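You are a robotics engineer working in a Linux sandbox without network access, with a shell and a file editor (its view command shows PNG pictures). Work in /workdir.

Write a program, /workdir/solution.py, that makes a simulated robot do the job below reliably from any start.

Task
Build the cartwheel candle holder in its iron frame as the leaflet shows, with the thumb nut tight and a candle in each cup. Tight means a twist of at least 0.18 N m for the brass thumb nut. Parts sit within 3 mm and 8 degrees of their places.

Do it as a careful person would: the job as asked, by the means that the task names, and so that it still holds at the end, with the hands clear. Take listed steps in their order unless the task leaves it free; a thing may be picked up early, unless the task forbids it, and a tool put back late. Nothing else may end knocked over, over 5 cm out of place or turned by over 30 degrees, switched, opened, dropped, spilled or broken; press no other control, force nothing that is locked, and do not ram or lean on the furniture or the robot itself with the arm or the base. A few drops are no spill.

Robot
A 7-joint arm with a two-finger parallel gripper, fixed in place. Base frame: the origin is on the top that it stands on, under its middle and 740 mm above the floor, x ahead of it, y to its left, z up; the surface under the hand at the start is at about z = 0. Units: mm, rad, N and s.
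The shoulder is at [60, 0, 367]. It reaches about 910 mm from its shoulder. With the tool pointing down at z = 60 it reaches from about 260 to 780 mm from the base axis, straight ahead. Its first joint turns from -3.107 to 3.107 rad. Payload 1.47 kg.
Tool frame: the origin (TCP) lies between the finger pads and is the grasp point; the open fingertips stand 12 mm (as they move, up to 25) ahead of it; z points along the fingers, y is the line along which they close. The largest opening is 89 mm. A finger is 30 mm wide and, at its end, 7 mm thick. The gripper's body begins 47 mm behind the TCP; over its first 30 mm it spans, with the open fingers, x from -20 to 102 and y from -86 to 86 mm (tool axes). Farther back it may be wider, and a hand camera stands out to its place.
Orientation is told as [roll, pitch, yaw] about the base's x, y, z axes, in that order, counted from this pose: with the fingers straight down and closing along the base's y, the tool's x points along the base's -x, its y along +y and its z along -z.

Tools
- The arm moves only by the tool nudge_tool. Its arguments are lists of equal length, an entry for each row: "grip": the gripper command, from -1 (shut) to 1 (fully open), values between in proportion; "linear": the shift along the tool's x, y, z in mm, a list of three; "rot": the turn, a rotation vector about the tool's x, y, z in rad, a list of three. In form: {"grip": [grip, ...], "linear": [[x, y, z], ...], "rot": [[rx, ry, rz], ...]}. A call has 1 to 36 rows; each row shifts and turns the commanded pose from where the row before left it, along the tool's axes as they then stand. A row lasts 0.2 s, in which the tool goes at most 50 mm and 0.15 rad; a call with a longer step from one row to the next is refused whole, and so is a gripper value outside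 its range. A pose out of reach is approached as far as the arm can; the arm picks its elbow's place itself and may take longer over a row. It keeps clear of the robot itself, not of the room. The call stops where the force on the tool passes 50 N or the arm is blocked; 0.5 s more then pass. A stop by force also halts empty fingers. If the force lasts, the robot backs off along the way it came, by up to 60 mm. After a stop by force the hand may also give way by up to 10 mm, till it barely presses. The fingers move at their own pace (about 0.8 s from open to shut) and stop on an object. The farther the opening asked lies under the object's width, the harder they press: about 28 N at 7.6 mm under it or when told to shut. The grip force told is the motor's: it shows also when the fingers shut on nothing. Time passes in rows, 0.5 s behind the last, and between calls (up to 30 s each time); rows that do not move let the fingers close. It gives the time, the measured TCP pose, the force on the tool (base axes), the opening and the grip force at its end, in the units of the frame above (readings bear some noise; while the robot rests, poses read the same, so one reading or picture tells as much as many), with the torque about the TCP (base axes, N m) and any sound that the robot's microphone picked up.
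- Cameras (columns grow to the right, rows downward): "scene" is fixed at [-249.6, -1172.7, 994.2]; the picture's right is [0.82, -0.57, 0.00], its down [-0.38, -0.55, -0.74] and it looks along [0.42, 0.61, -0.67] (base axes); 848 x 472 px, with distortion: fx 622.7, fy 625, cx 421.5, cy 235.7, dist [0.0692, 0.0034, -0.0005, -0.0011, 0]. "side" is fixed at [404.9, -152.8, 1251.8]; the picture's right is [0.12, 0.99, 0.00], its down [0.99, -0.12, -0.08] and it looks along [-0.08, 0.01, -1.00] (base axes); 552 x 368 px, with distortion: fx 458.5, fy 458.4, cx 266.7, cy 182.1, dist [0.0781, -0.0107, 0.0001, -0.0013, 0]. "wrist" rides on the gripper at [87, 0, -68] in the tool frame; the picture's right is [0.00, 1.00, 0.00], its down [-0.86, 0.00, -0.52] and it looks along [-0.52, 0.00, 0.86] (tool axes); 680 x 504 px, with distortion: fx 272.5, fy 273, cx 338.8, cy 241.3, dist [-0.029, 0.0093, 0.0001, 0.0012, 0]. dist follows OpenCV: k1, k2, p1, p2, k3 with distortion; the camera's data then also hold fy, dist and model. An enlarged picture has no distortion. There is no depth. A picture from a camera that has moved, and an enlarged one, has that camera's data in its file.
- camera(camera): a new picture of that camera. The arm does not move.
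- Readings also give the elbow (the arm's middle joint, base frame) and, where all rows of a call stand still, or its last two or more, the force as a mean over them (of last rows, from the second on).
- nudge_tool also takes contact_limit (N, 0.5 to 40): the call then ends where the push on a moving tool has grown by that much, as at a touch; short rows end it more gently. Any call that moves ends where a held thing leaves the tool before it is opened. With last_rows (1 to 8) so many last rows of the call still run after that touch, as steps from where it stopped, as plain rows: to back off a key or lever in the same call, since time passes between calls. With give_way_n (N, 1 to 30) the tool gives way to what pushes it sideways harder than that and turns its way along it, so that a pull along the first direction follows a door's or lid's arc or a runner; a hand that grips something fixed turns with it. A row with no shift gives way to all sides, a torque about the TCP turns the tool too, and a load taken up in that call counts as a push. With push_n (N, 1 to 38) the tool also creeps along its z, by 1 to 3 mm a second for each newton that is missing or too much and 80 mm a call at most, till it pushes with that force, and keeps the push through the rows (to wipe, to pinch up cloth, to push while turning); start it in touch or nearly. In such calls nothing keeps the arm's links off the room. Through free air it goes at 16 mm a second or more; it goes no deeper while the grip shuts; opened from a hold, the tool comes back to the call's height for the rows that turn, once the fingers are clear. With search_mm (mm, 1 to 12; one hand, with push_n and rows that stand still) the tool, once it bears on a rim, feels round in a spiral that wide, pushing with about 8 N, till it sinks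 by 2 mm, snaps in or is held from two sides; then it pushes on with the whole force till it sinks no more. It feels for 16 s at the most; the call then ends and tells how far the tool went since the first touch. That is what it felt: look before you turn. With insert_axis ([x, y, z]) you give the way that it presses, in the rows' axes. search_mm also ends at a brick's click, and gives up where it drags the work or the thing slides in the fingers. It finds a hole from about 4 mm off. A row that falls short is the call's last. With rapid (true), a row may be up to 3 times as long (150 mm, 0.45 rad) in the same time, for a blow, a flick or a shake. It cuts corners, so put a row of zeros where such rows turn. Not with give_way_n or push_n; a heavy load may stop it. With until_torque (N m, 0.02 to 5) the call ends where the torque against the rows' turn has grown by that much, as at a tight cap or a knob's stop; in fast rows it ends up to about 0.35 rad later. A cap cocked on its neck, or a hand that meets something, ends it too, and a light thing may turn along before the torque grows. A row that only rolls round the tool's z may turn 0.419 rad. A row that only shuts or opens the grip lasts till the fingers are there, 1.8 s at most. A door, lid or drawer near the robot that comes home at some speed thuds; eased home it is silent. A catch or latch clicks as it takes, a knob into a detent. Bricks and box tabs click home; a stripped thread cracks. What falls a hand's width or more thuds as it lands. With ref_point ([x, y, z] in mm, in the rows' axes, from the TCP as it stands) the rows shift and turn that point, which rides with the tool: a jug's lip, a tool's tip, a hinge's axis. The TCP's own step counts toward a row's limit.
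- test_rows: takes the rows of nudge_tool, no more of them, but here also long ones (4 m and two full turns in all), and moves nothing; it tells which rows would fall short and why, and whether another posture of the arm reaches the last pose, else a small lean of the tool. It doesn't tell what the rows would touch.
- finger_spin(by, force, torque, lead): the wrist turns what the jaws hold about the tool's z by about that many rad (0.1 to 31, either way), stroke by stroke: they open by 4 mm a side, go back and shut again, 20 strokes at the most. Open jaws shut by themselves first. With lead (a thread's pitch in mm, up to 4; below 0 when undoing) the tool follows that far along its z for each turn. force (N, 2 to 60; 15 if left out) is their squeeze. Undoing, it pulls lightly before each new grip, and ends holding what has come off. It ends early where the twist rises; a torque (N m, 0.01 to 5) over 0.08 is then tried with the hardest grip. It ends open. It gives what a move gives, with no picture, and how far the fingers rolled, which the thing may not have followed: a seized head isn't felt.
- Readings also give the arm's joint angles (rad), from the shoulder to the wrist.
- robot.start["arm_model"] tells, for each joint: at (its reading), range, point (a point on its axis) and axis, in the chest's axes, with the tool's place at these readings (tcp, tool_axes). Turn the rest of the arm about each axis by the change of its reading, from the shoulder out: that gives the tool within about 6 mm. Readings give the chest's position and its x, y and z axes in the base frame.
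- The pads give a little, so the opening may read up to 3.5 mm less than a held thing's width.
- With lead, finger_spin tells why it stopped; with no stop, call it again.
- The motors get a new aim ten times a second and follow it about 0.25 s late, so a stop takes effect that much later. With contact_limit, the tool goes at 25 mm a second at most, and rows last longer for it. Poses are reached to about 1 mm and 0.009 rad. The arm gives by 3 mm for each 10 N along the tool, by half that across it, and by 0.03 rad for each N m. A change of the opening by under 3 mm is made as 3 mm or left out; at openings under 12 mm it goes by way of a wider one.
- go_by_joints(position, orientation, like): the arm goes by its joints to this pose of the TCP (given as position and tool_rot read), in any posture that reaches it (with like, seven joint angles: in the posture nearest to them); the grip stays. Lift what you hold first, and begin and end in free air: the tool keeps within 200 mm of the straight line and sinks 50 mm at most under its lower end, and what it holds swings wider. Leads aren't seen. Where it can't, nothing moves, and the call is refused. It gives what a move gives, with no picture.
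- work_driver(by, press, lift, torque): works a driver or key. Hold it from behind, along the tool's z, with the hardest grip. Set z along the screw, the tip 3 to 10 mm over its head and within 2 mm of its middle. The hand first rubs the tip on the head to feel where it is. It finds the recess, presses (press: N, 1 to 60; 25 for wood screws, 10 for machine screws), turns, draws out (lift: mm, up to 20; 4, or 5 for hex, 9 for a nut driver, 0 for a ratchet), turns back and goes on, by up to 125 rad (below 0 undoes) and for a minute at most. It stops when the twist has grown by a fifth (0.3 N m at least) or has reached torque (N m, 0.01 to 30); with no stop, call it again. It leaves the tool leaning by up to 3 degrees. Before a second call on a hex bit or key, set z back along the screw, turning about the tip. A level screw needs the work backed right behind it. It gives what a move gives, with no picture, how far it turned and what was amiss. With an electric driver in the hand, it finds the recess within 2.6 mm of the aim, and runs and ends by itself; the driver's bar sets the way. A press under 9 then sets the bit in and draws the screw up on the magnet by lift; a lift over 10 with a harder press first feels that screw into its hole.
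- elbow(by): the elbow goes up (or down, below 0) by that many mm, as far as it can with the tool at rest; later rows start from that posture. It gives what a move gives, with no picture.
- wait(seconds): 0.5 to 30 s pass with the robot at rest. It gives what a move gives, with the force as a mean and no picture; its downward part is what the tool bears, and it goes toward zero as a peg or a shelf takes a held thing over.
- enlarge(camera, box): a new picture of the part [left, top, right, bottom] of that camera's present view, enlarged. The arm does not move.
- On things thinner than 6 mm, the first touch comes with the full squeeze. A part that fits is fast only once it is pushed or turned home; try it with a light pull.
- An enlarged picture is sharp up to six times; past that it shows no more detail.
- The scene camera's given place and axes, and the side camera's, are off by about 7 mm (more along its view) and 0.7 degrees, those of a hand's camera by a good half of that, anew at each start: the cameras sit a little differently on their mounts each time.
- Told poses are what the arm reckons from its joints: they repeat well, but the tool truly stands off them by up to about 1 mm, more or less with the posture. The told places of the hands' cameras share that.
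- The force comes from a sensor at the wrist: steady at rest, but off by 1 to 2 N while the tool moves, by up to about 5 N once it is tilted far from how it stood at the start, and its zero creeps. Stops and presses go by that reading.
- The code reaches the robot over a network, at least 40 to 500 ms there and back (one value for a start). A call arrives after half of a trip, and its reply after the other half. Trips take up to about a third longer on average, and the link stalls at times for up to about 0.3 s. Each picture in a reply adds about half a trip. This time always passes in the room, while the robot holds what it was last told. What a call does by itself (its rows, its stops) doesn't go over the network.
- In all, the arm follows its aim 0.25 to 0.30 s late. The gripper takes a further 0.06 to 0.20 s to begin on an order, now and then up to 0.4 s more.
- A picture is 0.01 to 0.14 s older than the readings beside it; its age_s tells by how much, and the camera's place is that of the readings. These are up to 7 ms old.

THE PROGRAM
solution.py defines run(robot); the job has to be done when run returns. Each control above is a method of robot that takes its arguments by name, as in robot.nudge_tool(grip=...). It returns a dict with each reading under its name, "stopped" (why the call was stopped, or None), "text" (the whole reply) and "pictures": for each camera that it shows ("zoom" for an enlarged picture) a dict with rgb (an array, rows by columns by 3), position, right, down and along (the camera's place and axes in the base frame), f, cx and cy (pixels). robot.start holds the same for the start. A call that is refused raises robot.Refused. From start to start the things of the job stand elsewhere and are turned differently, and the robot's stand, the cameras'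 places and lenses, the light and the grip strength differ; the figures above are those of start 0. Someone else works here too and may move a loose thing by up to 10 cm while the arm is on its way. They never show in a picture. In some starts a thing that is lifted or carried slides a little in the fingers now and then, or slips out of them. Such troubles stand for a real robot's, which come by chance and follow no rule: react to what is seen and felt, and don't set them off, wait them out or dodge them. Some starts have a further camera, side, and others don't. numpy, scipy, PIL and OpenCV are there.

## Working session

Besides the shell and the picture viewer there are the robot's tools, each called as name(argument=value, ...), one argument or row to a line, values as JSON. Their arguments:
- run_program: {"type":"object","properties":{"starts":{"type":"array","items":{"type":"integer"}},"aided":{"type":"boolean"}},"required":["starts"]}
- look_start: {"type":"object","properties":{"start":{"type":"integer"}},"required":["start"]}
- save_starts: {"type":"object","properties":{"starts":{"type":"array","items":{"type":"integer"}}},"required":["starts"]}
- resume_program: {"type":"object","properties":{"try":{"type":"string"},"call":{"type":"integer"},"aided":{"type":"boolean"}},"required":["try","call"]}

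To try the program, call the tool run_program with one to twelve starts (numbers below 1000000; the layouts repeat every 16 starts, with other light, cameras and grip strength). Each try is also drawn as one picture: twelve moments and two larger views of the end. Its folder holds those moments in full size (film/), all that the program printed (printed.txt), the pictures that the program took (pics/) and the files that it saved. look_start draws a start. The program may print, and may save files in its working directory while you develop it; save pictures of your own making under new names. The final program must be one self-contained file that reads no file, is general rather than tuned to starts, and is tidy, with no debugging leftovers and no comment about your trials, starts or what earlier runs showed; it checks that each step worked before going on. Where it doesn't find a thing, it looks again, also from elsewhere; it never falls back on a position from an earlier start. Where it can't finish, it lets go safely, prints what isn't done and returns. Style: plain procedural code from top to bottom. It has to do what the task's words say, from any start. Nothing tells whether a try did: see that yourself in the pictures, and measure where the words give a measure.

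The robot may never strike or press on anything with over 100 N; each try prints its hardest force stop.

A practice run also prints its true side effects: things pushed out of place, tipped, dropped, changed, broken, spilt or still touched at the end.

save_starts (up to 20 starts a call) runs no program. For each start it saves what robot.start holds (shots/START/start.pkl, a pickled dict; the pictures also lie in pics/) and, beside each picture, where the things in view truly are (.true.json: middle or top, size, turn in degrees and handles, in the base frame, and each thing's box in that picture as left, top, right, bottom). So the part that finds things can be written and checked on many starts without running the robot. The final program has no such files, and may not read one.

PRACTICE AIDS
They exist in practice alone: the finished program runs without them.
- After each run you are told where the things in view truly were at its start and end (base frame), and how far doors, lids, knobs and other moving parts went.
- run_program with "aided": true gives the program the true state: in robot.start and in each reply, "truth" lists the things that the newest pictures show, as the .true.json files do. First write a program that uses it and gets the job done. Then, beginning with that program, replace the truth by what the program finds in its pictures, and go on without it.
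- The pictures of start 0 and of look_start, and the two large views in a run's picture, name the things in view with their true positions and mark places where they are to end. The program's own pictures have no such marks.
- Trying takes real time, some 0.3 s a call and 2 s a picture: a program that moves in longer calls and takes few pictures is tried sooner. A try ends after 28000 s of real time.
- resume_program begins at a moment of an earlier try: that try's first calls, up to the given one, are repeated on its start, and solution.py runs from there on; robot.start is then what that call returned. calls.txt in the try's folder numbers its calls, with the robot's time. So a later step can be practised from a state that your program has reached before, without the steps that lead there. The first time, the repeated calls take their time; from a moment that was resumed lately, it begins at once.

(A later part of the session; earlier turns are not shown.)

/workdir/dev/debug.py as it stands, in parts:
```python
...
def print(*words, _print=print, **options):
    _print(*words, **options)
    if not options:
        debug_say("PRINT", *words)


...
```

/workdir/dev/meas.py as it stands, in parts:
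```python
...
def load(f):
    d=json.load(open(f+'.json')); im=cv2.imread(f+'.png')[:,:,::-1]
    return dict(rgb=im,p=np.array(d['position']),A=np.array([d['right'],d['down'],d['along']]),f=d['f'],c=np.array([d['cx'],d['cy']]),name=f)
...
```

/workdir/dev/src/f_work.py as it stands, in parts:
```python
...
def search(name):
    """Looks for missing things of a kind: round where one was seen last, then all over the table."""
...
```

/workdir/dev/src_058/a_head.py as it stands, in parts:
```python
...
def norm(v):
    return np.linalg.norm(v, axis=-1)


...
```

View /workdir/tmp/f122.png

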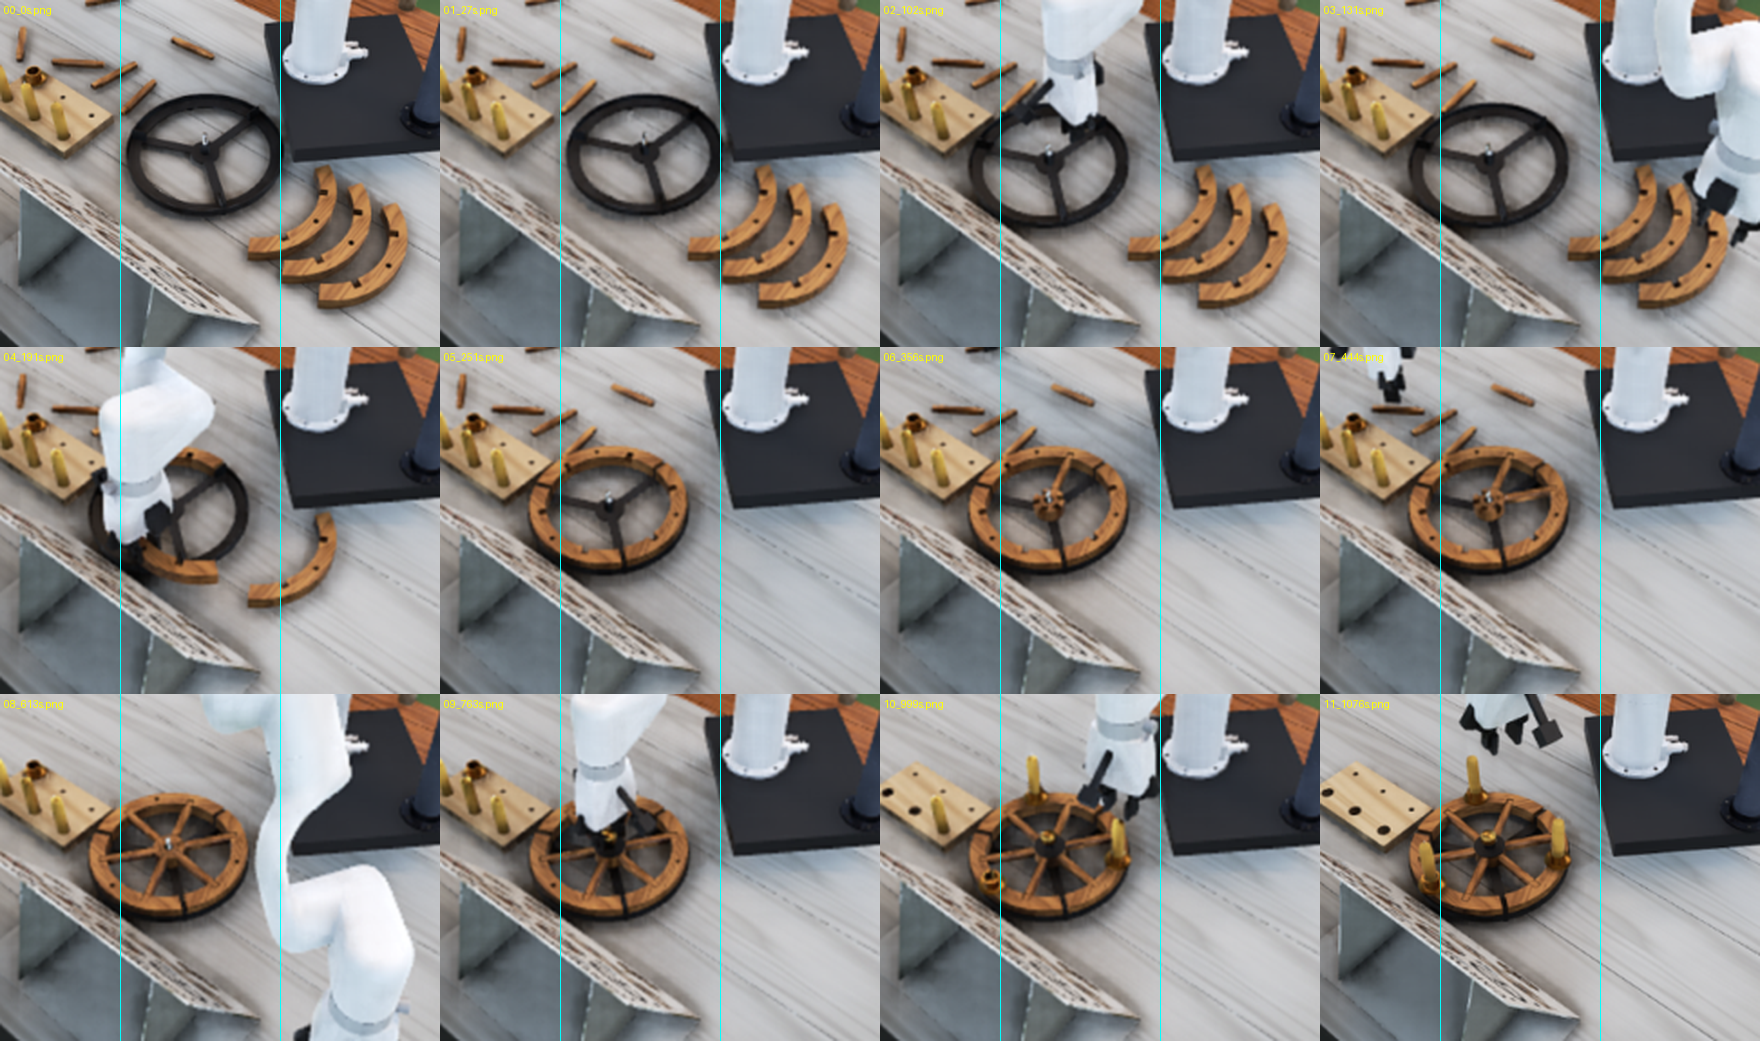

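```bash
cd /workdir && cat runs/060_start122/pics/027_zoom.json && python3 - <<'E'
import json, numpy as np, cv2
from PIL import Image, ImageDraw
R='runs/060_start122/pics/'
names=['012','014','017','019','022','024','027','029','032','034','049','052']
m=Image.new('RGB',(440*4,326*3))
for i,n in enumerate(names):
    j=json.load(open(R+n+'_zoom.json')); im=Image.open(R+n+'_zoom.png').convert('RGB'); d=ImageDraw.Draw(im)
    p=np.array(j['position']); A=np.array([j['right'],j['down'],j['along']])
    for c,col in (((283,126),(255,0,0)),((348,144),(0,255,0))):
        a=np.linspace(0,2*np.pi,90); P=np.c_[c[0]+144*np.cos(a),c[1]+144*np.sin(a),25+0*a]
        P=np.vstack([P,[c[0],c[1],63]])
        s=(P-p)@A.T
        uv=np.c_[j['cx']+j['f']*s[:,0]/s[:,2], j['cy']+j['f']*s[:,1]/s[:,2]]
        if (s[:,2]>10).all():
            d.line([tuple(x) for x in uv[:-1]],fill=col,width=2); u,v=uv[-1]; d.ellipse([u-4,v-4,u+4,v+4],outline=col,width=2)
    im=im.resize((440,326)); ImageDraw.Draw(im).text((4,4),n,fill=(255,255,0))
    m.paste(im,(440*(i%4),326*(i//4)))
m.save('tmp/p122.png')
E
```

```text
{"position": [225.1, 157.3, 352.8], "right": [0.4033, 0.9151, -0.0014], "down": [0.8115, -0.3569, 0.4627], "along": [0.4229, -0.1877, -0.8865], "f": 430.2, "cx": 340.1, "cy": 380.2, "age_s": 0.028}
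```

View /workdir/tmp/p122.png

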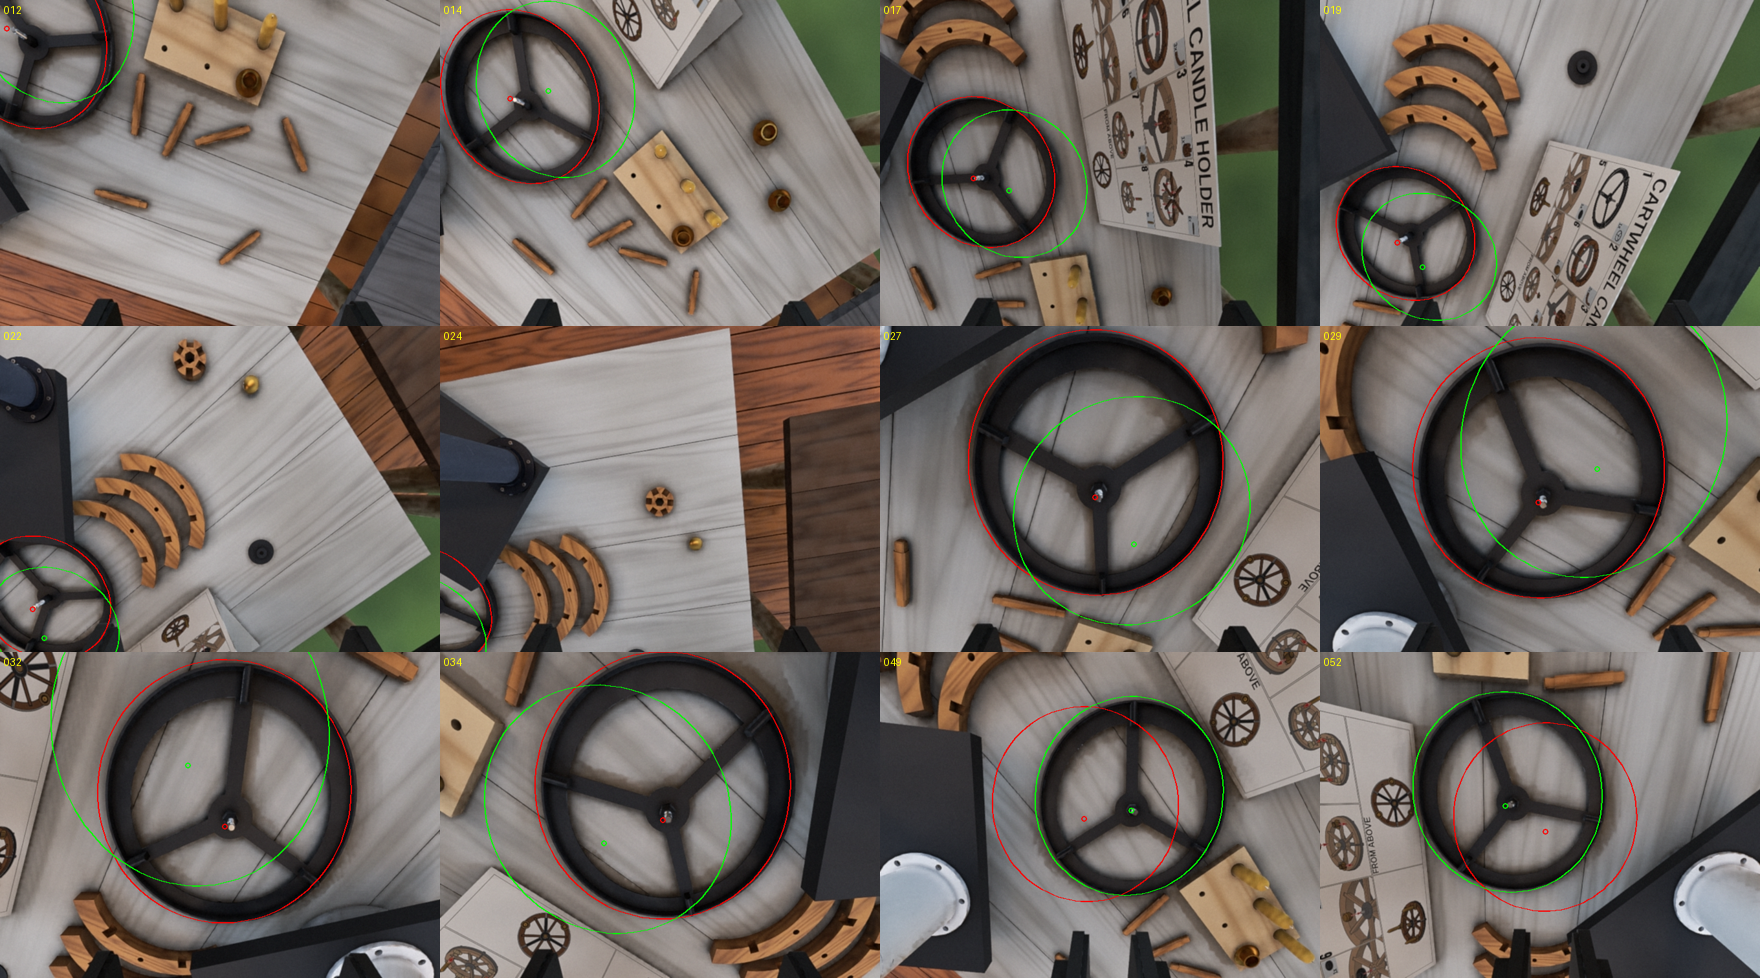

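```bash
cd /workdir && python3 - <<'E'
import glob,json
R='runs/060_start120/'
calls=[l.split() for l in open(R+'calls.txt')]
en=[c for c in calls if c[-1]=='enlarge']
pics=sorted(glob.glob(R+'pics/*_zoom.json'),key=lambda f:int(f.split('/')[-1].split('_')[0]))
print(len(en),len(pics))
for c,p in list(zip(en[::-1],pics[::-1]))[:40][::-1]:
    j=json.load(open(p)); print(c[:2],p.split('/')[-1],j['position'],j['along'])
E
cat > dev/probe.py <<'E'
def run(robot):
    s = robot.start
    print({k: s[k] for k in s if k not in ("pictures", "arm_model", "text")})
    print(s.get("text"))
    for camera in ("wrist", "scene"):
        robot.camera(camera=camera)
E
cp dev/probe.py solution.py
```

```text
131 131
['413', '826.5'] 457_zoom.json [361.8, 78.9, 213.9] [-0.3108, 0.4128, -0.8562]
['415', '834.1'] 459_zoom.json [608.3, -24.4, 224.7] [-0.5146, -0.0198, -0.8572]
['417', '836.7'] 461_zoom.json [609.1, -25.0, 164.8] [-0.5166, -0.012, -0.8562]
['423', '849.1'] 467_zoom.json [429.5, 27.1, 156.3] [-0.5156, -0.0056, -0.8568]
['424', '849.3'] 468_zoom.json [429.6, 27.1, 156.3] [-0.5155, -0.0058, -0.8569]
['428', '856.0'] 472_zoom.json [431.6, 26.7, 136.5] [-0.5228, -0.0052, -0.8524]
['432', '859.3'] 477_zoom.json [430.6, 26.4, 201.6] [-0.5215, -0.0057, -0.8532]
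['434', '865.8'] 479_zoom.json [474.8, -27.4, 214.9] [-0.5171, -0.0032, -0.8559]
['436', '868.7'] 481_zoom.json [475.0, -27.8, 153.9] [-0.5164, 0.0042, -0.8564]
['442', '885.2'] 487_zoom.json [481.5, 216.9, 156.4] [-0.4966, 0.1221, -0.8593]
['443', '885.4'] 488_zoom.json [481.4, 216.9, 156.4] [-0.4967, 0.1221, -0.8593]
['453', '898.7'] 498_zoom.json [484.5, 217.0, 138.9] [-0.5239, 0.131, -0.8417]
['457', '902.1'] 502_zoom.json [484.6, 217.2, 203.8] [-0.525, 0.1291, -0.8413]
['459', '914.7'] 505_zoom.json [372.4, -162.9, 208.7] [-0.5181, 0.2971, -0.8021]
['461', '918.4'] 507_zoom.json [371.5, -164.1, 145.8] [-0.5238, 0.3004, -0.7971]
['467', '933.5'] 513_zoom.json [253.0, 246.6, 149.2] [-0.42, -0.4255, -0.8016]
['468', '933.6'] 514_zoom.json [253.0, 246.6, 149.2] [-0.4201, -0.4256, -0.8015]
['472', '939.7'] 518_zoom.json [253.3, 247.2, 128.7] [-0.4139, -0.4324, -0.8011]
['476', '943.0'] 522_zoom.json [253.1, 247.2, 172.4] [-0.411, -0.4343, -0.8015]
['492', '975.7'] 539_zoom.json [714.6, -28.9, 253.2] [-0.5164, -0.0174, -0.8562]
['494', '978.8'] 541_zoom.json [713.1, -27.9, 194.4] [-0.5163, -0.0174, -0.8562]
['500', '993.5'] 547_zoom.json [431.6, 26.2, 215.1] [-0.5177, -0.0018, -0.8556]
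['501', '993.7'] 548_zoom.json [431.5, 26.2, 215.0] [-0.5178, -0.0018, -0.8555]
['505', '1001.0'] 552_zoom.json [428.9, 26.4, 187.7] [-0.5112, -0.0017, -0.8594]
['509', '1004.5'] 556_zoom.json [428.5, 26.5, 253.0] [-0.5103, -0.0014, -0.86]
['511', '1013.0'] 558_zoom.json [656.3, 27.0, 254.0] [-0.5155, -0.0177, -0.8567]
['513', '1015.4'] 561_zoom.json [656.1, 25.7, 194.2] [-0.5155, -0.0109, -0.8568]
['519', '1029.2'] 567_zoom.json [472.5, 283.3, 215.6] [-0.4406, -0.2679, -0.8568]
['520', '1029.3'] 568_zoom.json [472.5, 283.3, 215.7] [-0.4406, -0.2679, -0.8568]
['524', '1036.3'] 572_zoom.json [471.6, 282.5, 187.2] [-0.4347, -0.2693, -0.8594]
['528', '1039.6'] 576_zoom.json [471.9, 282.5, 252.6] [-0.4345, -0.2687, -0.8596]
['530', '1051.2'] 578_zoom.json [592.4, 107.4, 254.3] [-0.4952, -0.1558, -0.8547]
['532', '1055.1'] 580_zoom.json [593.9, 103.5, 193.9] [-0.4946, -0.1459, -0.8568]
['539', '1071.4'] 588_zoom.json [184.7, 266.6, 212.6] [0.0132, -0.5182, -0.8552]
['540', '1071.5'] 589_zoom.json [184.7, 266.5, 212.6] [0.0132, -0.5183, -0.8552]
['544', '1078.2'] 593_zoom.json [187.6, 263.7, 186.9] [0.0133, -0.5039, -0.8637]
['548', '1081.7'] 597_zoom.json [187.3, 263.0, 251.8] [0.0139, -0.5029, -0.8642]
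['550', '1086.4'] 599_zoom.json [289.9, 182.0, 443.3] [0.1819, -0.3265, -0.9276]
['552', '1090.7'] 601_zoom.json [310.4, 425.0, 336.3] [-0.001, -0.8579, -0.5138]
['554', '1094.8'] 603_zoom.json [588.1, 148.3, 335.4] [-0.8599, 0.0002, -0.5106]
```

resume_program(
  try="060_start122",
  call=28,
)

```text
start 122: the program ran to its end; ended at 92 s after 2 calls; force stops 0; side effects: none; picture: runs/061_start122/film.png
truly, at the start (base frame, mm): iron wheel frame middle [283.0, 126.0, 32.0], turned 39.0 degrees; curved rim piece middle [132.0, 292.0, 13.0], turned 135.0 degrees; brass candle cup middle [738.0, 123.0, 18.0], turned 100.0 degrees; beeswax candle middle [541.0, 67.0, 56.0], turned -45.0 degrees; curved rim piece middle [84.0, 340.0, 13.0], turned 135.0 degrees; brass candle cup middle [794.0, -2.0, 18.0], turned 41.0 degrees; beeswax candle middle [598.0, 11.0, 56.0], turned -45.0 degrees; curved rim piece middle [36.0, 388.0, 13.0], turned 135.0 degrees; brass candle cup middle [605.0, -95.0, 28.0], turned -45.0 degrees; beeswax candle middle [654.0, -46.0, 56.0], turned -45.0 degrees; slotted wheel hub middle [-200.0, 408.0, 13.0], turned 92.0 degrees; wheel spoke middle [449.0, -110.0, 8.0], turned 35.0 degrees; wheel spoke middle [648.0, -231.0, 8.0], turned -89.0 degrees; wheel spoke middle [402.0, -40.0, 8.0], turned -127.0 degrees; wheel spoke middle [284.0, -181.0, 8.0], turned -40.0 degrees; wheel spoke middle [525.0, -155.0, 8.0], turned 169.0 degrees
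truly, at the end (base frame, mm): iron wheel frame middle [349.0, 144.0, 32.0], turned 38.0 degrees; curved rim piece middle [132.0, 292.0, 13.0], turned 135.0 degrees; brass candle cup middle [738.0, 123.0, 18.0], turned 100.0 degrees; beeswax candle middle [541.0, 67.0, 56.0], turned -45.0 degrees; curved rim piece middle [84.0, 340.0, 13.0], turned 135.0 degrees; brass candle cup middle [794.0, -2.0, 18.0], turned 41.0 degrees; beeswax candle middle [598.0, 11.0, 56.0], turned -45.0 degrees; curved rim piece middle [36.0, 388.0, 13.0], turned 135.0 degrees; brass candle cup middle [605.0, -95.0, 28.0], turned -45.0 degrees; beeswax candle middle [654.0, -46.0, 56.0], turned -45.0 degrees; slotted wheel hub middle [-200.0, 408.0, 13.0], turned 92.0 degrees; wheel spoke middle [449.0, -110.0, 8.0], turned 35.0 degrees; wheel spoke middle [648.0, -231.0, 8.0], turned -89.0 degrees; wheel spoke middle [402.0, -40.0, 8.0], turned -127.0 degrees; wheel spoke middle [284.0, -181.0, 8.0], turned -40.0 degrees; wheel spoke middle [525.0, -155.0, 8.0], turned 169.0 degrees
{'stopped': None, 'time_s': 91.1, 'position': [282.7, 125.3, 114.6], 'tool_rot': [0.002, -0.003, -2.625], 'ft_force': [0.2, 0.0, 0.2], 'mean force': [0.19, -0.06, 0.04], 'moment': [0.0, 0.03, 0.0], 'finger_gap': 29.4, 'gripper_force': 0.0, 'joint angles': [0.134, -0.182, 0.459, 2.997, 0.251, 0.319, -0.171], 'elbow': [49.9, 22.0, 664.1], "joints allow a turn about the tool's z of": [2.269, -3.142], 'chest position': [-0.1, 0.1, 367.0], 'chest axes': [[1.0, 0.0, 0.0], [0.0, 1.0, 0.0], [0.0, 0.0, 1.0]]}
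time_s: 91.1
position: [282.7, 125.3, 114.6]
tool_rot: [0.002, -0.003, -2.625]
ft_force: [0.2, 0.0, 0.2]
mean force: [0.19, -0.06, 0.04]
moment: [0.0, 0.03, 0.0]
finger_gap: 29.4
gripper_force: 0.0
joint angles: [0.134, -0.182, 0.459, 2.997, 0.251, 0.319, -0.171]
elbow: [49.9, 22.0, 664.1]
joints allow a turn about the tool's z of: [2.269, -3.142]
chest position: [-0.1, 0.1, 367.0]
chest axes: [[1.0, 0.0, 0.0], [0.0, 1.0, 0.0], [0.0, 0.0, 1.0]]
```

```bash
cd /workdir && sed -n 376,490p runs/060_start120/calls.txt | awk '{printf "%s:%s(%.1f)%s ", $1,$2,$2-p,($4=="enlarge"?"E":($4=="nudge_tool"?"":$4)); p=$2}'; echo; ls runs/061_start122/pics; head -3 solution.py
```

```text
376:772.2(772.2) 377:774.6(2.4) 378:775.6(1.0) 379:778.0(2.4) 380:778.8(0.8) 381:780.1(1.3) 382:782.6(2.5) 383:783.6(1.0) 384:786.0(2.4) 385:786.8(0.8) 386:788.1(1.3) 387:791.4(3.3) 388:793.3(1.9) 389:795.9(2.6) 390:796.7(0.8) 391:797.9(1.2) 392:800.3(2.4) 393:801.3(1.0) 394:803.7(2.4) 395:804.5(0.8) 396:805.7(1.2) 397:808.9(3.2) 398:810.7(1.8) 399:813.2(2.5) 400:814.0(0.8) 401:815.2(1.2) 402:817.5(2.3) 403:818.3(0.8) 404:819.1(0.8) 405:819.9(0.8) 406:820.7(0.8) 407:821.5(0.8) 408:822.4(0.9) 409:823.2(0.8) 410:824.4(1.2) 411:825.4(1.0) 412:826.4(1.0) 413:826.5(0.1)E 414:834.0(7.5) 415:834.1(0.1)E 416:836.6(2.5) 417:836.7(0.1)E 418:838.3(1.6) 419:840.7(2.4) 420:841.9(1.2) 421:843.5(1.6) 422:849.1(5.6) 423:849.1(0.0)E 424:849.3(0.2)E 425:851.5(2.2) 426:854.6(3.1) 427:855.9(1.3) 428:856.0(0.1)E 429:857.2(1.2) 430:858.2(1.0) 431:859.2(1.0) 432:859.3(0.1)E 433:865.7(6.4) 434:865.8(0.1)E 435:868.6(2.8) 436:868.7(0.1)E 437:872.0(3.3) 438:874.4(2.4) 439:875.6(1.2) 440:877.0(1.4) 441:885.1(8.1) 442:885.2(0.1)E 443:885.4(0.2)E 444:887.4(2.0) 445:889.3(1.9) 446:890.1(0.8) 447:891.6(1.5) 448:892.4(0.8) 449:893.8(1.4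) 450:894.6(0.8) 451:897.2(2.6) 452:898.7(1.5) 453:898.7(0.0)E 454:900.0(1.3) 455:901.0(1.0) 456:902.0(1.0) 457:902.1(0.1)E 458:914.6(12.5) 459:914.7(0.1)E 460:918.3(3.6) 461:918.4(0.1)E 462:921.3(2.9) 463:923.7(2.4) 464:924.9(1.2) 465:926.3(1.4) 466:933.4(7.1) 467:933.5(0.1)E 468:933.6(0.1)E 469:935.4(1.8) 470:938.5(3.1) 471:939.7(1.2) 472:939.7(0.0)E 473:940.9(1.2) 474:941.9(1.0) 475:942.9(1.0) 476:943.0(0.1)E 477:944.5(1.5) 478:945.4(0.9) 479:946.7(1.3) 480:947.5(0.8) 481:948.7(1.2) 482:949.5(0.8) 483:950.9(1.4) 484:951.7(0.8) 485:952.5(0.8) 486:957.6(5.1) 487:959.2(1.6) 488:963.3(4.1) 489:966.2(2.9)go_by_joints 490:967.0(0.8) 
038_wrist.json
038_wrist.png
039_scene.json
039_scene.png
def run(robot):
    s = robot.start
    print({k: s[k] for k in s if k not in ("pictures", "arm_model", "text")})
```

resume_program(
  try="060_start120",
  call=477,
)

```text
start 120: the program ran to its end; ended at 945 s after 2 calls; force stops 0; side effects: none; picture: runs/062_start120/film.png
truly, at the start (base frame, mm): iron wheel frame middle [290.0, 148.0, 32.0], turned 45.0 degrees; curved rim piece middle [133.0, 282.0, 13.0], turned 136.0 degrees; brass candle cup middle [388.0, -26.0, 18.0], turned -12.0 degrees; beeswax candle middle [511.0, 80.0, 56.0], turned -43.0 degrees; curved rim piece middle [84.0, 340.0, 13.0], turned 135.0 degrees; brass candle cup middle [521.0, -26.0, 28.0], turned -43.0 degrees; beeswax candle middle [569.0, 25.0, 56.0], turned -43.0 degrees; curved rim piece middle [21.0, 416.0, 13.0], turned 132.0 degrees; brass candle cup middle [289.0, -116.0, 18.0], turned -41.0 degrees; beeswax candle middle [628.0, -30.0, 56.0], turned -43.0 degrees; slotted wheel hub middle [-5.0, 667.0, 13.0], turned 123.0 degrees; wheel spoke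 middle [550.0, -299.0, 8.0], turned -169.0 degrees; wheel spoke middle [402.0, -140.0, 8.0], turned 80.0 degrees; wheel spoke middle [621.0, -204.0, 8.0], turned -100.0 degrees; wheel spoke middle [645.0, 172.0, 8.0], turned -15.0 degrees; wheel spoke middle [378.0, -280.0, 8.0], turned -176.0 degrees
truly, at the end (base frame, mm): iron wheel frame middle [309.0, 149.0, 32.0], turned 45.0 degrees; curved rim piece middle [213.0, 174.0, 26.0], turned 165.0 degrees; brass candle cup middle [398.0, 239.0, 45.0], turned -29.0 degrees; beeswax candle middle [511.0, 80.0, 56.0], turned -43.0 degrees; curved rim piece middle [379.0, 220.0, 26.0], turned 45.0 degrees; brass candle cup middle [344.0, 27.0, 45.0], turned -45.0 degrees; beeswax candle middle [569.0, 25.0, 56.0], turned -43.0 degrees; curved rim piece middle [336.0, 53.0, 26.0], turned -74.0 degrees; brass candle cup middle [188.0, 181.0, 45.0], turned 32.0 degrees; beeswax candle middle [628.0, -30.0, 56.0], turned -43.0 degrees; slotted wheel hub middle [309.0, 149.0, 26.0], turned 45.0 degrees; wheel spoke middle [259.0, 199.0, 32.0], turned -45.0 degrees; wheel spoke middle [242.0, 130.0, 32.0], turned -165.0 degrees; wheel spoke middle [360.0, 99.0, 32.0], turned -45.0 degrees; wheel spoke middle [327.0, 217.0, 32.0], turned 76.0 degrees; wheel spoke middle [292.0, 81.0, 32.0], turned -104.0 degrees
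{'stopped': None, 'time_s': 944.5, 'position': [187.7, 182.0, 115.3], 'tool_rot': [0.019, -0.098, -2.357], 'ft_force': [0.3, 0.2, -0.8], 'moment': [-0.07, 0.04, 0.01], 'finger_gap': 37.6, 'gripper_force': 0.0, 'joint angles': [3.065, 0.572, -1.815, 2.96, 0.977, 0.712, -0.485], 'elbow': [-83.9, 62.0, 620.0], 'out of reach, approached as far as the arm can': "row 3 (row 3: the arm would meet the robot's body; short by 29.0 mm and 0.017 rad)", "joints allow a turn about the tool's z of": [0.0, -2.443], 'chest position': [-0.0, -0.0, 367.1], 'chest axes': [[1.0, 0.0, 0.0], [0.0, 1.0, 0.0], [0.0, 0.0, 1.0]], 'stops so far': 1}
time_s: 944.5
position: [187.7, 182.0, 115.3]
tool_rot: [0.019, -0.098, -2.357]
ft_force: [0.3, 0.2, -0.8]
moment: [-0.07, 0.04, 0.01]
finger_gap: 37.6
gripper_force: 0.0
joint angles: [3.065, 0.572, -1.815, 2.96, 0.977, 0.712, -0.485]
elbow: [-83.9, 62.0, 620.0]
out of reach, approached as far as the arm can: row 3 (row 3: the arm would meet the robot's body; short by 29.0 mm and 0.017 rad)
joints allow a turn about the tool's z of: [0.0, -2.443]
chest position: [-0.0, -0.0, 367.1]
chest axes: [[1.0, 0.0, 0.0], [0.0, 1.0, 0.0], [0.0, 0.0, 1.0]]
stops so far: 1
```

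```bash
cd /workdir && cp dev/final_b.py solution.py && md5sum solution.py
```

```text
5f5c57a99a78b23c5f6b6e53b74f18dc  solution.py
```

```bash
cd /workdir && cp dev/probe.py solution.py && cat dev/resume.py && cat dev/build.py && ls dev
```

```text
"""resume.py RUN CALL [body.py]: a solution.py that goes on from the saved state."""
import sys,glob,base64,subprocess
f=sorted(glob.glob('/workdir/runs/*%s/s%04d_*.pkl'%(sys.argv[1],int(sys.argv[2]))))[0]
body=open(sys.argv[3]).read() if len(sys.argv)>3 else 'def body():\n    build()\n    print("Not seated:", [seat.kind for seat in S.seats if seat.part is None])\n'
open('/workdir/tmp/x_resume.py','w').write(body+"\n\ndef run(robot):\n    import base64\n    debug_load(base64.b64decode(%r))\n    S.robot = robot\n    body()\n"%base64.b64encode(open(f,'rb').read()))
subprocess.run(['python3','/workdir/dev/build.py','dev','/workdir/tmp/x_resume.py']); print(f)
"""build.py [dev] [extra.py ...]: joins dev/src into solution.py; without 'dev' the debugging lines are left out."""
import sys,glob
args=sys.argv[1:]; dev='dev' in args
text=''.join(open(f).read() for f in sorted(glob.glob('/workdir/dev/src/*.py')))
if dev: text+=open('/workdir/dev/debug.py').read()
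else: text=''.join(l for l in text.splitlines(True) if '#dbg' not in l)
for f in args:
    if f!='dev': text+='\n\n'+open(f).read()
open('/workdir/solution.py','w').write(text.rstrip()+'\n')
compile(text,'solution.py','exec'); print(len(text.splitlines()),'lines')
base.py
build.py
cal0.pkl
cals.pkl
debug.py
ed.py
ends.py
exp_survey.py
final_a.py
final_b.py
kin.py
last.sh
lg.sh
lib.py
m2.py
m3.py
m4.py
m_frame.py
meas.py
mont.py
names.py
nodebug.py
probe.py
refine.py
resume.py
s.sh
show.py
src
src_024
src_031
src_043
src_045
src_053
src_058
sum.sh
```

resume_program(
  try="060_start120",
  call=486,
)

```text
start 120: the program ran to its end; ended at 958 s after 2 calls; force stops 1, the hardest at 88 N; side effects: wheel spoke is still touched; picture: runs/063_start120/film.png
truly, at the start (base frame, mm): iron wheel frame middle [290.0, 148.0, 32.0], turned 45.0 degrees; curved rim piece middle [133.0, 282.0, 13.0], turned 136.0 degrees; brass candle cup middle [388.0, -26.0, 18.0], turned -12.0 degrees; beeswax candle middle [511.0, 80.0, 56.0], turned -43.0 degrees; curved rim piece middle [84.0, 340.0, 13.0], turned 135.0 degrees; brass candle cup middle [521.0, -26.0, 28.0], turned -43.0 degrees; beeswax candle middle [569.0, 25.0, 56.0], turned -43.0 degrees; curved rim piece middle [21.0, 416.0, 13.0], turned 132.0 degrees; brass candle cup middle [289.0, -116.0, 18.0], turned -41.0 degrees; beeswax candle middle [628.0, -30.0, 56.0], turned -43.0 degrees; slotted wheel hub middle [-5.0, 667.0, 13.0], turned 123.0 degrees; wheel spoke middle [550.0, -299.0, 8.0], turned -169.0 degrees; wheel spoke middle [402.0, -140.0, 8.0], turned 80.0 degrees; wheel spoke middle [621.0, -204.0, 8.0], turned -100.0 degrees; wheel spoke middle [645.0, 172.0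, 8.0], turned -15.0 degrees; wheel spoke middle [378.0, -280.0, 8.0], turned -176.0 degrees
truly, at the end (base frame, mm): iron wheel frame middle [309.0, 149.0, 32.0], turned 45.0 degrees; curved rim piece middle [213.0, 175.0, 26.0], turned 165.0 degrees; brass candle cup middle [398.0, 239.0, 45.0], turned -29.0 degrees; beeswax candle middle [511.0, 80.0, 56.0], turned -43.0 degrees; curved rim piece middle [379.0, 220.0, 26.0], turned 45.0 degrees; brass candle cup middle [344.0, 27.0, 45.0], turned -45.0 degrees; beeswax candle middle [569.0, 25.0, 56.0], turned -43.0 degrees; curved rim piece middle [336.0, 53.0, 26.0], turned -74.0 degrees; brass candle cup middle [188.0, 181.0, 45.0], turned 32.0 degrees; beeswax candle middle [628.0, -30.0, 56.0], turned -43.0 degrees; slotted wheel hub middle [309.0, 149.0, 26.0], turned 45.0 degrees; wheel spoke middle [259.0, 199.0, 32.0], turned -45.0 degrees; wheel spoke middle [242.0, 130.0, 32.0], turned -165.0 degrees; wheel spoke middle [360.0, 99.0, 32.0], turned -45.0 degrees; wheel spoke middle [327.0, 217.0, 32.0], turned 76.0 degrees; wheel spoke middle [292.0, 81.0, 32.0], turned -104.0 degrees
{'stopped': 'stopped in row 7: the force on the tool passed its limit at 88 N (the readings are from after the stop); the commanded pose is now the measured one', 'time_s': 957.6, 'position': [262.3, 200.8, 63.8], 'tool_rot': [0.011, -0.084, -2.489], 'ft_force': [-0.4, -0.1, 2.1], 'moment': [-0.09, 0.04, 0.0], 'finger_gap': 40.5, 'gripper_force': 0.0, 'joint angles': [2.054, 0.485, -1.031, 2.723, 1.094, 0.496, -0.649], 'elbow': [25.1, 163.0, 614.0], "joints allow a turn about the tool's z of": [0.698, -4.014], 'chest position': [-0.0, -0.0, 367.1], 'chest axes': [[1.0, 0.0, 0.0], [0.0, 1.0, 0.0], [0.0, 0.0, 1.0]], 'stops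 so far': '2, the hardest at 88 N', 'stopped in row 7': 'the force on the tool passed its limit at 88 N (the readings are from after the stop); the commanded pose is now the measured one'}
time_s: 957.6
position: [262.3, 200.8, 63.8]
tool_rot: [0.011, -0.084, -2.489]
ft_force: [-0.4, -0.1, 2.1]
moment: [-0.09, 0.04, 0.0]
finger_gap: 40.5
gripper_force: 0.0
joint angles: [2.054, 0.485, -1.031, 2.723, 1.094, 0.496, -0.649]
elbow: [25.1, 163.0, 614.0]
joints allow a turn about the tool's z of: [0.698, -4.014]
chest position: [-0.0, -0.0, 367.1]
chest axes: [[1.0, 0.0, 0.0], [0.0, 1.0, 0.0], [0.0, 0.0, 1.0]]
stops so far: 2, the hardest at 88 N
stopped in row 7: the force on the tool passed its limit at 88 N (the readings are from after the stop); the commanded pose is now the measured one
```

```bash
cd /workdir && cp dev/final_b.py solution.py && md5sum solution.py && ls runs/063*/pics
```

```text
5f5c57a99a78b23c5f6b6e53b74f18dc  solution.py
536_wrist.json
536_wrist.png
537_scene.json
537_scene.png
```

```bash
cd /workdir && export OMP_NUM_THREADS=1 OPENBLAS_NUM_THREADS=1 && cp -r dev/src dev/src_060 && grep -n "def follow" -A 18 dev/src/b_arm.py && grep -n "frame_home" dev/src/*.py dev/debug.py; cat dev/debug.py; cat dev/ed.py; grep -h "travel" runs/05[3-8]*/log.txt | head -5; grep -n "S.aim = \|S.aim, S" dev/src/*.py
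```

```text
92:def follow(poses, **options):
93-    """Moves the tool through the poses, a row each. Returns why it stopped short, or None.
94-
95-    The rows are relative, so the pose that the arm is thought to aim at is drawn towards the readings."""
96-    for first in range(0, len(poses), 36):
97-        some = poses[first:first + 36]
98-        stopped = note(S.robot.nudge_tool(**rows_for(some), **options))["stopped"]
99-        S.aim = S.tool if stopped else some[-1]
100-        if stopped:
101-            return stopped
102-    if arrived(S.aim, 8):
103-        S.aim = halfway(S.aim, S.tool)
104-    return None
105-
106-
107-def move(T, step=40.0, **options):
108-    return follow(between(S.aim, T, step, 0.14), **options)
109-
110-
dev/src/e_plan.py:367:        if step.any() and (norm(middle + step - S.frame_home) > 32 or norm(neighbours - middle - step).min() < 152):
dev/src/f_work.py:97:            S.frame_home = frame.pose[:2, 3]


# ---------------------------------------------------------------- development only
import pickle, time
np.set_printoptions(precision=2, suppress=True, linewidth=200)
D = Record(n=0, t=0, calls=0, log=open("log.txt", "w"), fits=0)


def debug_say(*words):
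    print("%6.1f c%d p%d cpu%d" % (D.t, D.calls, D.n, time.process_time()), *[np.round(w, 2) if isinstance(w, float) else w for w in words], file=D.log, flush=True)


def print(*words, _print=print, **options):
    _print(*words, **options)
    if not options:
        debug_say("PRINT", *words)


def debug_reply(reply):
    D.t = reply["time_s"]
    D.calls += 1
    if reply["stopped"]:
        debug_say("   stopped:", reply["stopped"][:90])
    if "sound" in reply["text"] or "heard" in reply["text"]:
        debug_say("   text:", [l for l in reply["text"].split("\n") if "sound" in l or "heard" in l])


def debug_view(view):
    D.n += 1
    D.calls += 1
    view.number = D.n
    state = [(t.kind, t.pose, bool(t.seat)) for t in S.things]
    pickle.dump(dict(call=D.calls, f=view.f, centre=view.centre, tool=view.tool, gap=view.gap, mount=S.mount, white=getattr(S, "white", None), things=state,
                     load=S.load and S.load.kind, held=getattr(S, "held", None), jpg=cv2.imencode(".png", view.rgb)[1]), open("v%03d.pkl" % D.n, "wb"))


def debug_find(thing):
    if thing.score > 0.35:
        debug_say("   find", thing.kind, centre_of(thing), thing.score, "tilt", np.arccos(np.clip(thing.pose[2, 2], -1, 1)))


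def debug_travel(goal, q, way, stopped):
    if not arrived(goal, 3) or np.abs(q - S.joints).max() > 0.5:
        debug_say("   travel", len(way), "to", goal[:3, 3], "off", (S.tool - goal)[:3, 3], norm(rotvec(inverse(goal) @ S.tool)), "q", q, "is", S.joints)


def debug_overlay(view, things):
    im = (255 * (view.rgb[:, :, ::-1] / 255.) ** 0.7).astype(np.uint8).copy()
    for t in things:
        if t.kind != "stand":
            P = visible_edges(t, view, [o for o in S.things if o is not t])[0]
            for u in project(view, P)[0]:
                cv2.circle(im, (int(round(u[0] * 16)), int(round(u[1] * 16))), 12, (0, 255, 0), -1, cv2.LINE_AA, 4)
    return im


def debug_things(views):
    debug_say("mount", (inverse(S.told_mount) @ S.mount)[:3, 3], 1000 * rotvec(inverse(S.told_mount) @ S.mount), "white", S.white)
    debug_say("things", {k: len(things_of(k)) for k in S.kinds})


def debug_fit(label, part, views):
    debug_say("   fit", label, part.kind, centre_of(part), "yaw", heading(part.pose), "score", part.score, "p", views[-1].number)
    if label != "far0":
        for view in views:
            pickle.dump([(t.kind, t.pose, bool(t.seat)) for t in S.things], open("f%03d_%s_%s.pkl" % (view.number, label, part.kind), "wb"))


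def debug_held(views, pinch, share):
    change = inverse(pinch) @ S.load.pose @ inverse(views[0].tool @ S.held) @ pinch
    debug_say("held", share, change[:3, 3], 1000 * rotvec(change), "gap", S.gap)


def debug_state(label):
    shapes = {id(k.shape): n for n, k in S.kinds.items()}
    shapes.update({id(t.shape): t.kind for t in S.things if t.kind in ("stand", "leaflet")})
    with open("s%04d_%s.pkl" % (D.calls - 1, label), "wb") as file:
        pickler = pickle.Pickler(file)
        pickler.persistent_id = lambda o: shapes.get(id(o))
        pickler.dump(({k: v for k, v in vars(S).items() if k not in ("robot", "tree", "cloud", "tall", "mast", "kinds")}, D.n, D.calls))


def debug_load(data):
    import io
    read_kit()
    shapes = {n: k.shape for n, k in S.kinds.items()}
    shapes.update(stand=stand_shape(), leaflet=leaflet_shape())
    reader = pickle.Unpickler(io.BytesIO(data))
    reader.persistent_load = shapes.get
    state, D.n, D.calls = reader.load()
    vars(S).update(dict(refused=[], frame_astray=False, width=28, troubled=False), **state)
    for t in S.things:
        vars(t).setdefault("tumbled", False); vars(t).setdefault("evidence", 0)


def debug_offset(goal):
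    f = things_of("frame")[0].pose[:3, 3]; g = (goal @ S.held)[:3, 3]
    d = (S.tool @ S.held - goal @ S.held)[:3, 3]; out = unit((g - f) * [1, 1, 0]); tx = unit(S.tool[:3, 0] * [1, 1, 0])
    debug_say("pressed", S.load.kind, "seat", np.array([d @ out, d @ np.cross(Z, out), d[2]]), "tool", np.array([d @ tx, d @ np.cross(Z, tx)]), "facing", out @ tx, "f", S.force[2])
def edit(path,*pairs):
    p='/workdir/dev/src/'+path if '/' not in path else path; s=open(p).read()
    for old,new in zip(pairs[::2],pairs[1::2]):
        if isinstance(old,tuple):
            a=s.index(old[0]); b=s.index(old[1],a) if old[1] else len(s); s=s[:a]+new+s[b:]
        else:
            assert s.count(old)==1,(s.count(old),old); s=s.replace(old,new)
    open(p,'w').write(s)
 606.0 c256 p75 cpu3    travel 20 to [264.1  275.   133.62] off [ 0.7  -0.1   1.78] 0.0 q [ 0.93  0.    0.    2.71  0.    0.43 -0.11] is [-0.07 -0.    1.    2.71  0.    0.43 -0.12]
 609.0 c258 p76 cpu5    travel 1 to [264.49 275.24  73.62] off [0.21 0.16 0.38] 0.01 q [ 0.93  0.24  0.    2.69  0.    0.21 -0.12] is [ 0.17  0.32  0.62  2.65 -0.69  0.28  0.39]
 669.5 c290 p80 cpu7    travel 26 to [ 306.96 -218.78  401.53] off [ 0.14 -0.52  0.27] 0.0 q [-0.83 -0.55 -0.    2.35  0.16  1.31 -1.41] is [-0.06 -0.69 -0.58  2.34 -0.22  1.32 -1.03]
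 760.4 c333 p88 cpu26    travel 22 to [ 413.2  -278.81  500.  ] off [ 0.6  -1.59 -1.  ] 0.01 q [-0.67 -0.07  0.    1.62 -0.    1.59  0.  ] is [-0.15 -0.07 -0.5   1.61 -0.03  1.59  0.02]
 773.3 c338 p89 cpu26    travel 24 to [ 332.25 -185.59  401.53] off [-0.55  0.49  0.37] 0.0 q [-0.49 -0.54  0.    2.34 -0.17  1.32  1.42] is [-1.07 -0.62  0.44  2.34  0.1   1.31  1.16]
dev/src/b_arm.py:99:        S.aim = S.tool if stopped else some[-1]
dev/src/b_arm.py:103:        S.aim = halfway(S.aim, S.tool)
dev/src/b_arm.py:130:    S.aim = S.tool if note(reply)["stopped"] else T
dev/src/e_plan.py:105:        out = way_up(S.aim, S.joints, height, gap, load)
dev/src/e_plan.py:150:        S.aim = S.tool
dev/src/f_work.py:362:        S.aim = S.tool
dev/src/f_work.py:657:    S.aim, S.opening = S.tool, 88.8
```

save_starts(
  starts=[120],
)

```text
shots/120: start.pkl, pics/000_scene.true.json, pics/000_wrist.true.json, pics/000_side.true.json
```

```bash
cd /workdir && python3 - <<'E'
import glob,re,numpy as np
rows=[]
for f in sorted(glob.glob('runs/0[45]*/log.txt')):
    L=open(f).read().split('\n')
    for i,l in enumerate(L):
        m=re.search(r'travel \d+ to \[(.*?)\] off \[(.*?)\] (\S+)',l)
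        if m:
            off=np.linalg.norm(np.array(m.group(2).split(),float)); r=float(m.group(3))
            if off>3 or r>0.03: rows.append((off,r,f.split('/')[1],l[:60],'STOP' if 'stopped' in L[i-1] else '', L[i+1][20:110] if 'PRINT' in L[i+1] else ''))
print(len(rows))
for r in sorted(rows): print('%.1f %.2f'%r[:2],*r[2:])
E
```

```text
49
3.0 0.01 058_start86  763.7 c340 p96 cpu156    travel 26 to [305.8  164.35 100.22  
3.0 0.01 041_start46   55.2 c22 p8 cpu10    travel 41 to [ 287.55 -231.05  281.09  
3.0 0.01 042_start47   59.2 c22 p8 cpu11    travel 42 to [ 252.02 -219.87  280.82  
3.0 0.01 042_start37  689.0 c311 p84 cpu150    travel 23 to [ 287.56 -193.91  100  
3.1 0.01 048_start71  561.6 c235 p69 cpu125    travel 30 to [360.2  366.07 134.66  
3.1 0.01 041_start41  265.2 c97 p29 cpu61    travel 25 to [ 342.7  -232.85  100.6  
3.1 0.01 041_start46  714.7 c308 p78 cpu142    travel 18 to [ 364.92 -330.94  500  
3.2 0.01 058_start79  133.8 c40 p14 cpu36    travel 21 to [ 385.68 -199.37   80.7  
3.2 0.01 043_start33  263.6 c97 p29 cpu85    travel 24 to [ 274.45 -201.53  101.7  
3.2 0.01 048_start77  151.2 c51 p16 cpu56    travel 24 to [396.99 243.15  79.97]   
3.2 0.01 048_start70  854.9 c335 p96 cpu181    travel 28 to [309.03 165.46  98.66  
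3.2 0.01 050_start71  702.7 c263 p76 cpu143    travel 44 to [ -62.18 -476.09  507  
3.3 0.01 048_start74  419.3 c166 p43 cpu94    travel 26 to [328.88 192.94  73.84]  
3.3 0.00 042_start36  389.3 c147 p41 cpu84    travel 24 to [ 282.49 -159.52   73.  
3.3 0.01 055_start83  919.4 c450 p106 cpu191    travel 21 to [ 255.36 -159.75  14  
3.4 0.01 058_start88  168.8 c52 p16 cpu39    travel 31 to [343.23  26.82  80.59]   
3.4 0.00 042_start36  934.1 c394 p88 cpu159    travel 27 to [ 468.83 -184.65   90  
3.5 0.01 042_start37  845.2 c392 p89 cpu177    travel 27 to [ 404.5  -182.69   93  
3.5 0.01 043_start33  652.8 c296 p82 cpu161    travel 23 to [ 274.77 -201.93   98  
3.5 0.00 048_start70 1065.6 c434 p107 cpu213    travel 26 to [398.13 255.61  89.9  
3.8 0.00 041_start41  949.9 c417 p94 cpu162    travel 22 to [ 469.62 -233.66   89  
3.8 0.00 055_start83   54.4 c22 p8 cpu9    travel 43 to [ 324.91 -280.08  281.1 ]  
4.0 0.00 043_start33  588.6 c266 p74 cpu151    travel 30 to [371.77 392.41 134.66  
4.3 0.01 043_start35   60.9 c22 p8 cpu10    travel 43 to [ 318.06 -276.34  281.02  
4.4 0.01 042_start47  922.1 c397 p84 cpu211    travel 27 to [ 376.86 -188.61   93  
18.5 0.90 058_start86  292.6 c122 p35 cpu52    travel 22 to [-112.05  461.75  204. STOP 
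24.6 0.01 051_start71 1118.3 c364 p105 cpu388    travel 19 to [435.72 247.41 500.   
29.7 0.00 058_start99  262.8 c91 p28 cpu51    travel 1 to [117.5  240.55  79.72] o   PRINT Trying again, because the arm did not get where it should.
32.0 0.00 057_start83  247.7 c94 p28 cpu4    travel 1 to [117.46 239.65  79.53] of  PRINT Trying again, because the arm did not get where it should.
80.4 0.00 042_start47 1366.8 c520 p113 cpu418    travel 17 to [192.19 -89.52  89.7  418 PRINT Trying again, because the arm did not get where it should.
90.1 0.01 042_start47 1093.2 c449 p96 cpu292    travel 29 to [191.8  -90.59  91.54  92 PRINT Trying again, because the arm did not get where it should.
92.0 0.00 045_start33  962.1 c431 p105 cpu5    travel 16 to [ 208.77 -312.72  147.  5 PRINT Trying again, because the arm was stopped on its way: dropped on purpose.
97.1 0.00 042_start47 1221.7 c480 p103 cpu362    travel 25 to [190.96 -91.1   91.1  362 PRINT Trying again, because the arm did not get where it should.
111.3 0.07 058_start86  277.6 c115 p33 cpu52    travel 10 to [-128.94  427.9   201.  
190.3 0.42 045_start33 1050.2 c471 p118 cpu29    travel 14 to [ 399.83 -202.35  146  29 PRINT Trying again, because the arm was stopped on its way: dropped on purpose.
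249.9 0.01 044_start33  961.2 c431 p105 cpu7    travel 16 to [ 209.02 -312.7   147.  7 PRINT Trying again, because the arm was stopped on its way: dropped on purpose.
262.0 0.51 044_start33 1053.0 c471 p118 cpu30    travel 18 to [ 399.66 -203.13  146  30 PRINT Trying again, because the arm was stopped on its way: dropped on purpose.
283.1 1.44 045_start33 1151.8 c511 p131 cpu58    travel 25 to [ 227.33 -100.71  148  58 PRINT Trying again, because the arm was stopped on its way: dropped on purpose.
300.9 0.54 041_start43  425.8 c170 p47 cpu83    travel 22 to [ 397.72 -234.41   72. STOP 3 PRINT Trying again, because the arm was stopped on its way: stopped in row 8: the held t
313.0 3.09 044_start33 1247.0 c540 p138 cpu87    travel 31 to [212.23 -93.43 148.43  87 PRINT Trying again, because the arm was stopped on its way: dropped on purpose.
355.2 0.41 058_start79  543.5 c218 p59 cpu99    travel 28 to [ 257.95 -127.99   72. STOP 9 PRINT Trying again, because the arm was stopped on its way: stopped in row 11: the held 
400.7 2.08 058_start79 1137.3 c408 p113 cpu330    travel 32 to [ 259.37 -198.54   9 STOP 330 PRINT Trying again, because the arm was stopped on its way: stopped in row 27: the hel
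406.4 1.21 058_start86  654.8 c296 p83 cpu132    travel 23 to [306.13 164.46  99.66 STOP 32 PRINT Trying again, because the arm was stopped on its way: stopped in row 8: the held 
406.6 0.28 048_start77  780.6 c381 p84 cpu157    travel 20 to [346.75  29.38  89.41 STOP 57 PRINT Trying again, because the arm was stopped on its way: stopped in row 1: the held 
468.5 2.82 058_start86  262.6 c109 p31 cpu51    travel 32 to [306.27 164.   100.19]  1 PRINT Trying again, because the arm was stopped on its way: stopped in row 18: the held 
513.6 0.26 058_start79 1838.4 c649 p163 cpu578    travel 24 to [196.39 -88.75  92.4 STOP 578 PRINT Trying again, because the arm was stopped on its way: stopped in row 5: the held
537.7 1.20 041_start44  308.9 c122 p36 cpu70    travel 25 to [ 343.88 -189.83  100. STOP 0 PRINT Trying again, because the arm was stopped on its way: stopped in row 6: the held t
576.7 2.41 048_start70  309.4 c110 p31 cpu77    travel 28 to [310.53 166.01  99.68] STOP 7 PRINT Trying again, because the arm was stopped on its way: stopped in row 8: the held t
649.0 2.10 058_start79  816.4 c322 p89 cpu170    travel 32 to [ 259.46 -199.47  100 STOP 70 PRINT Trying again, because the arm was stopped on its way: stopped in row 6: the held 
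```

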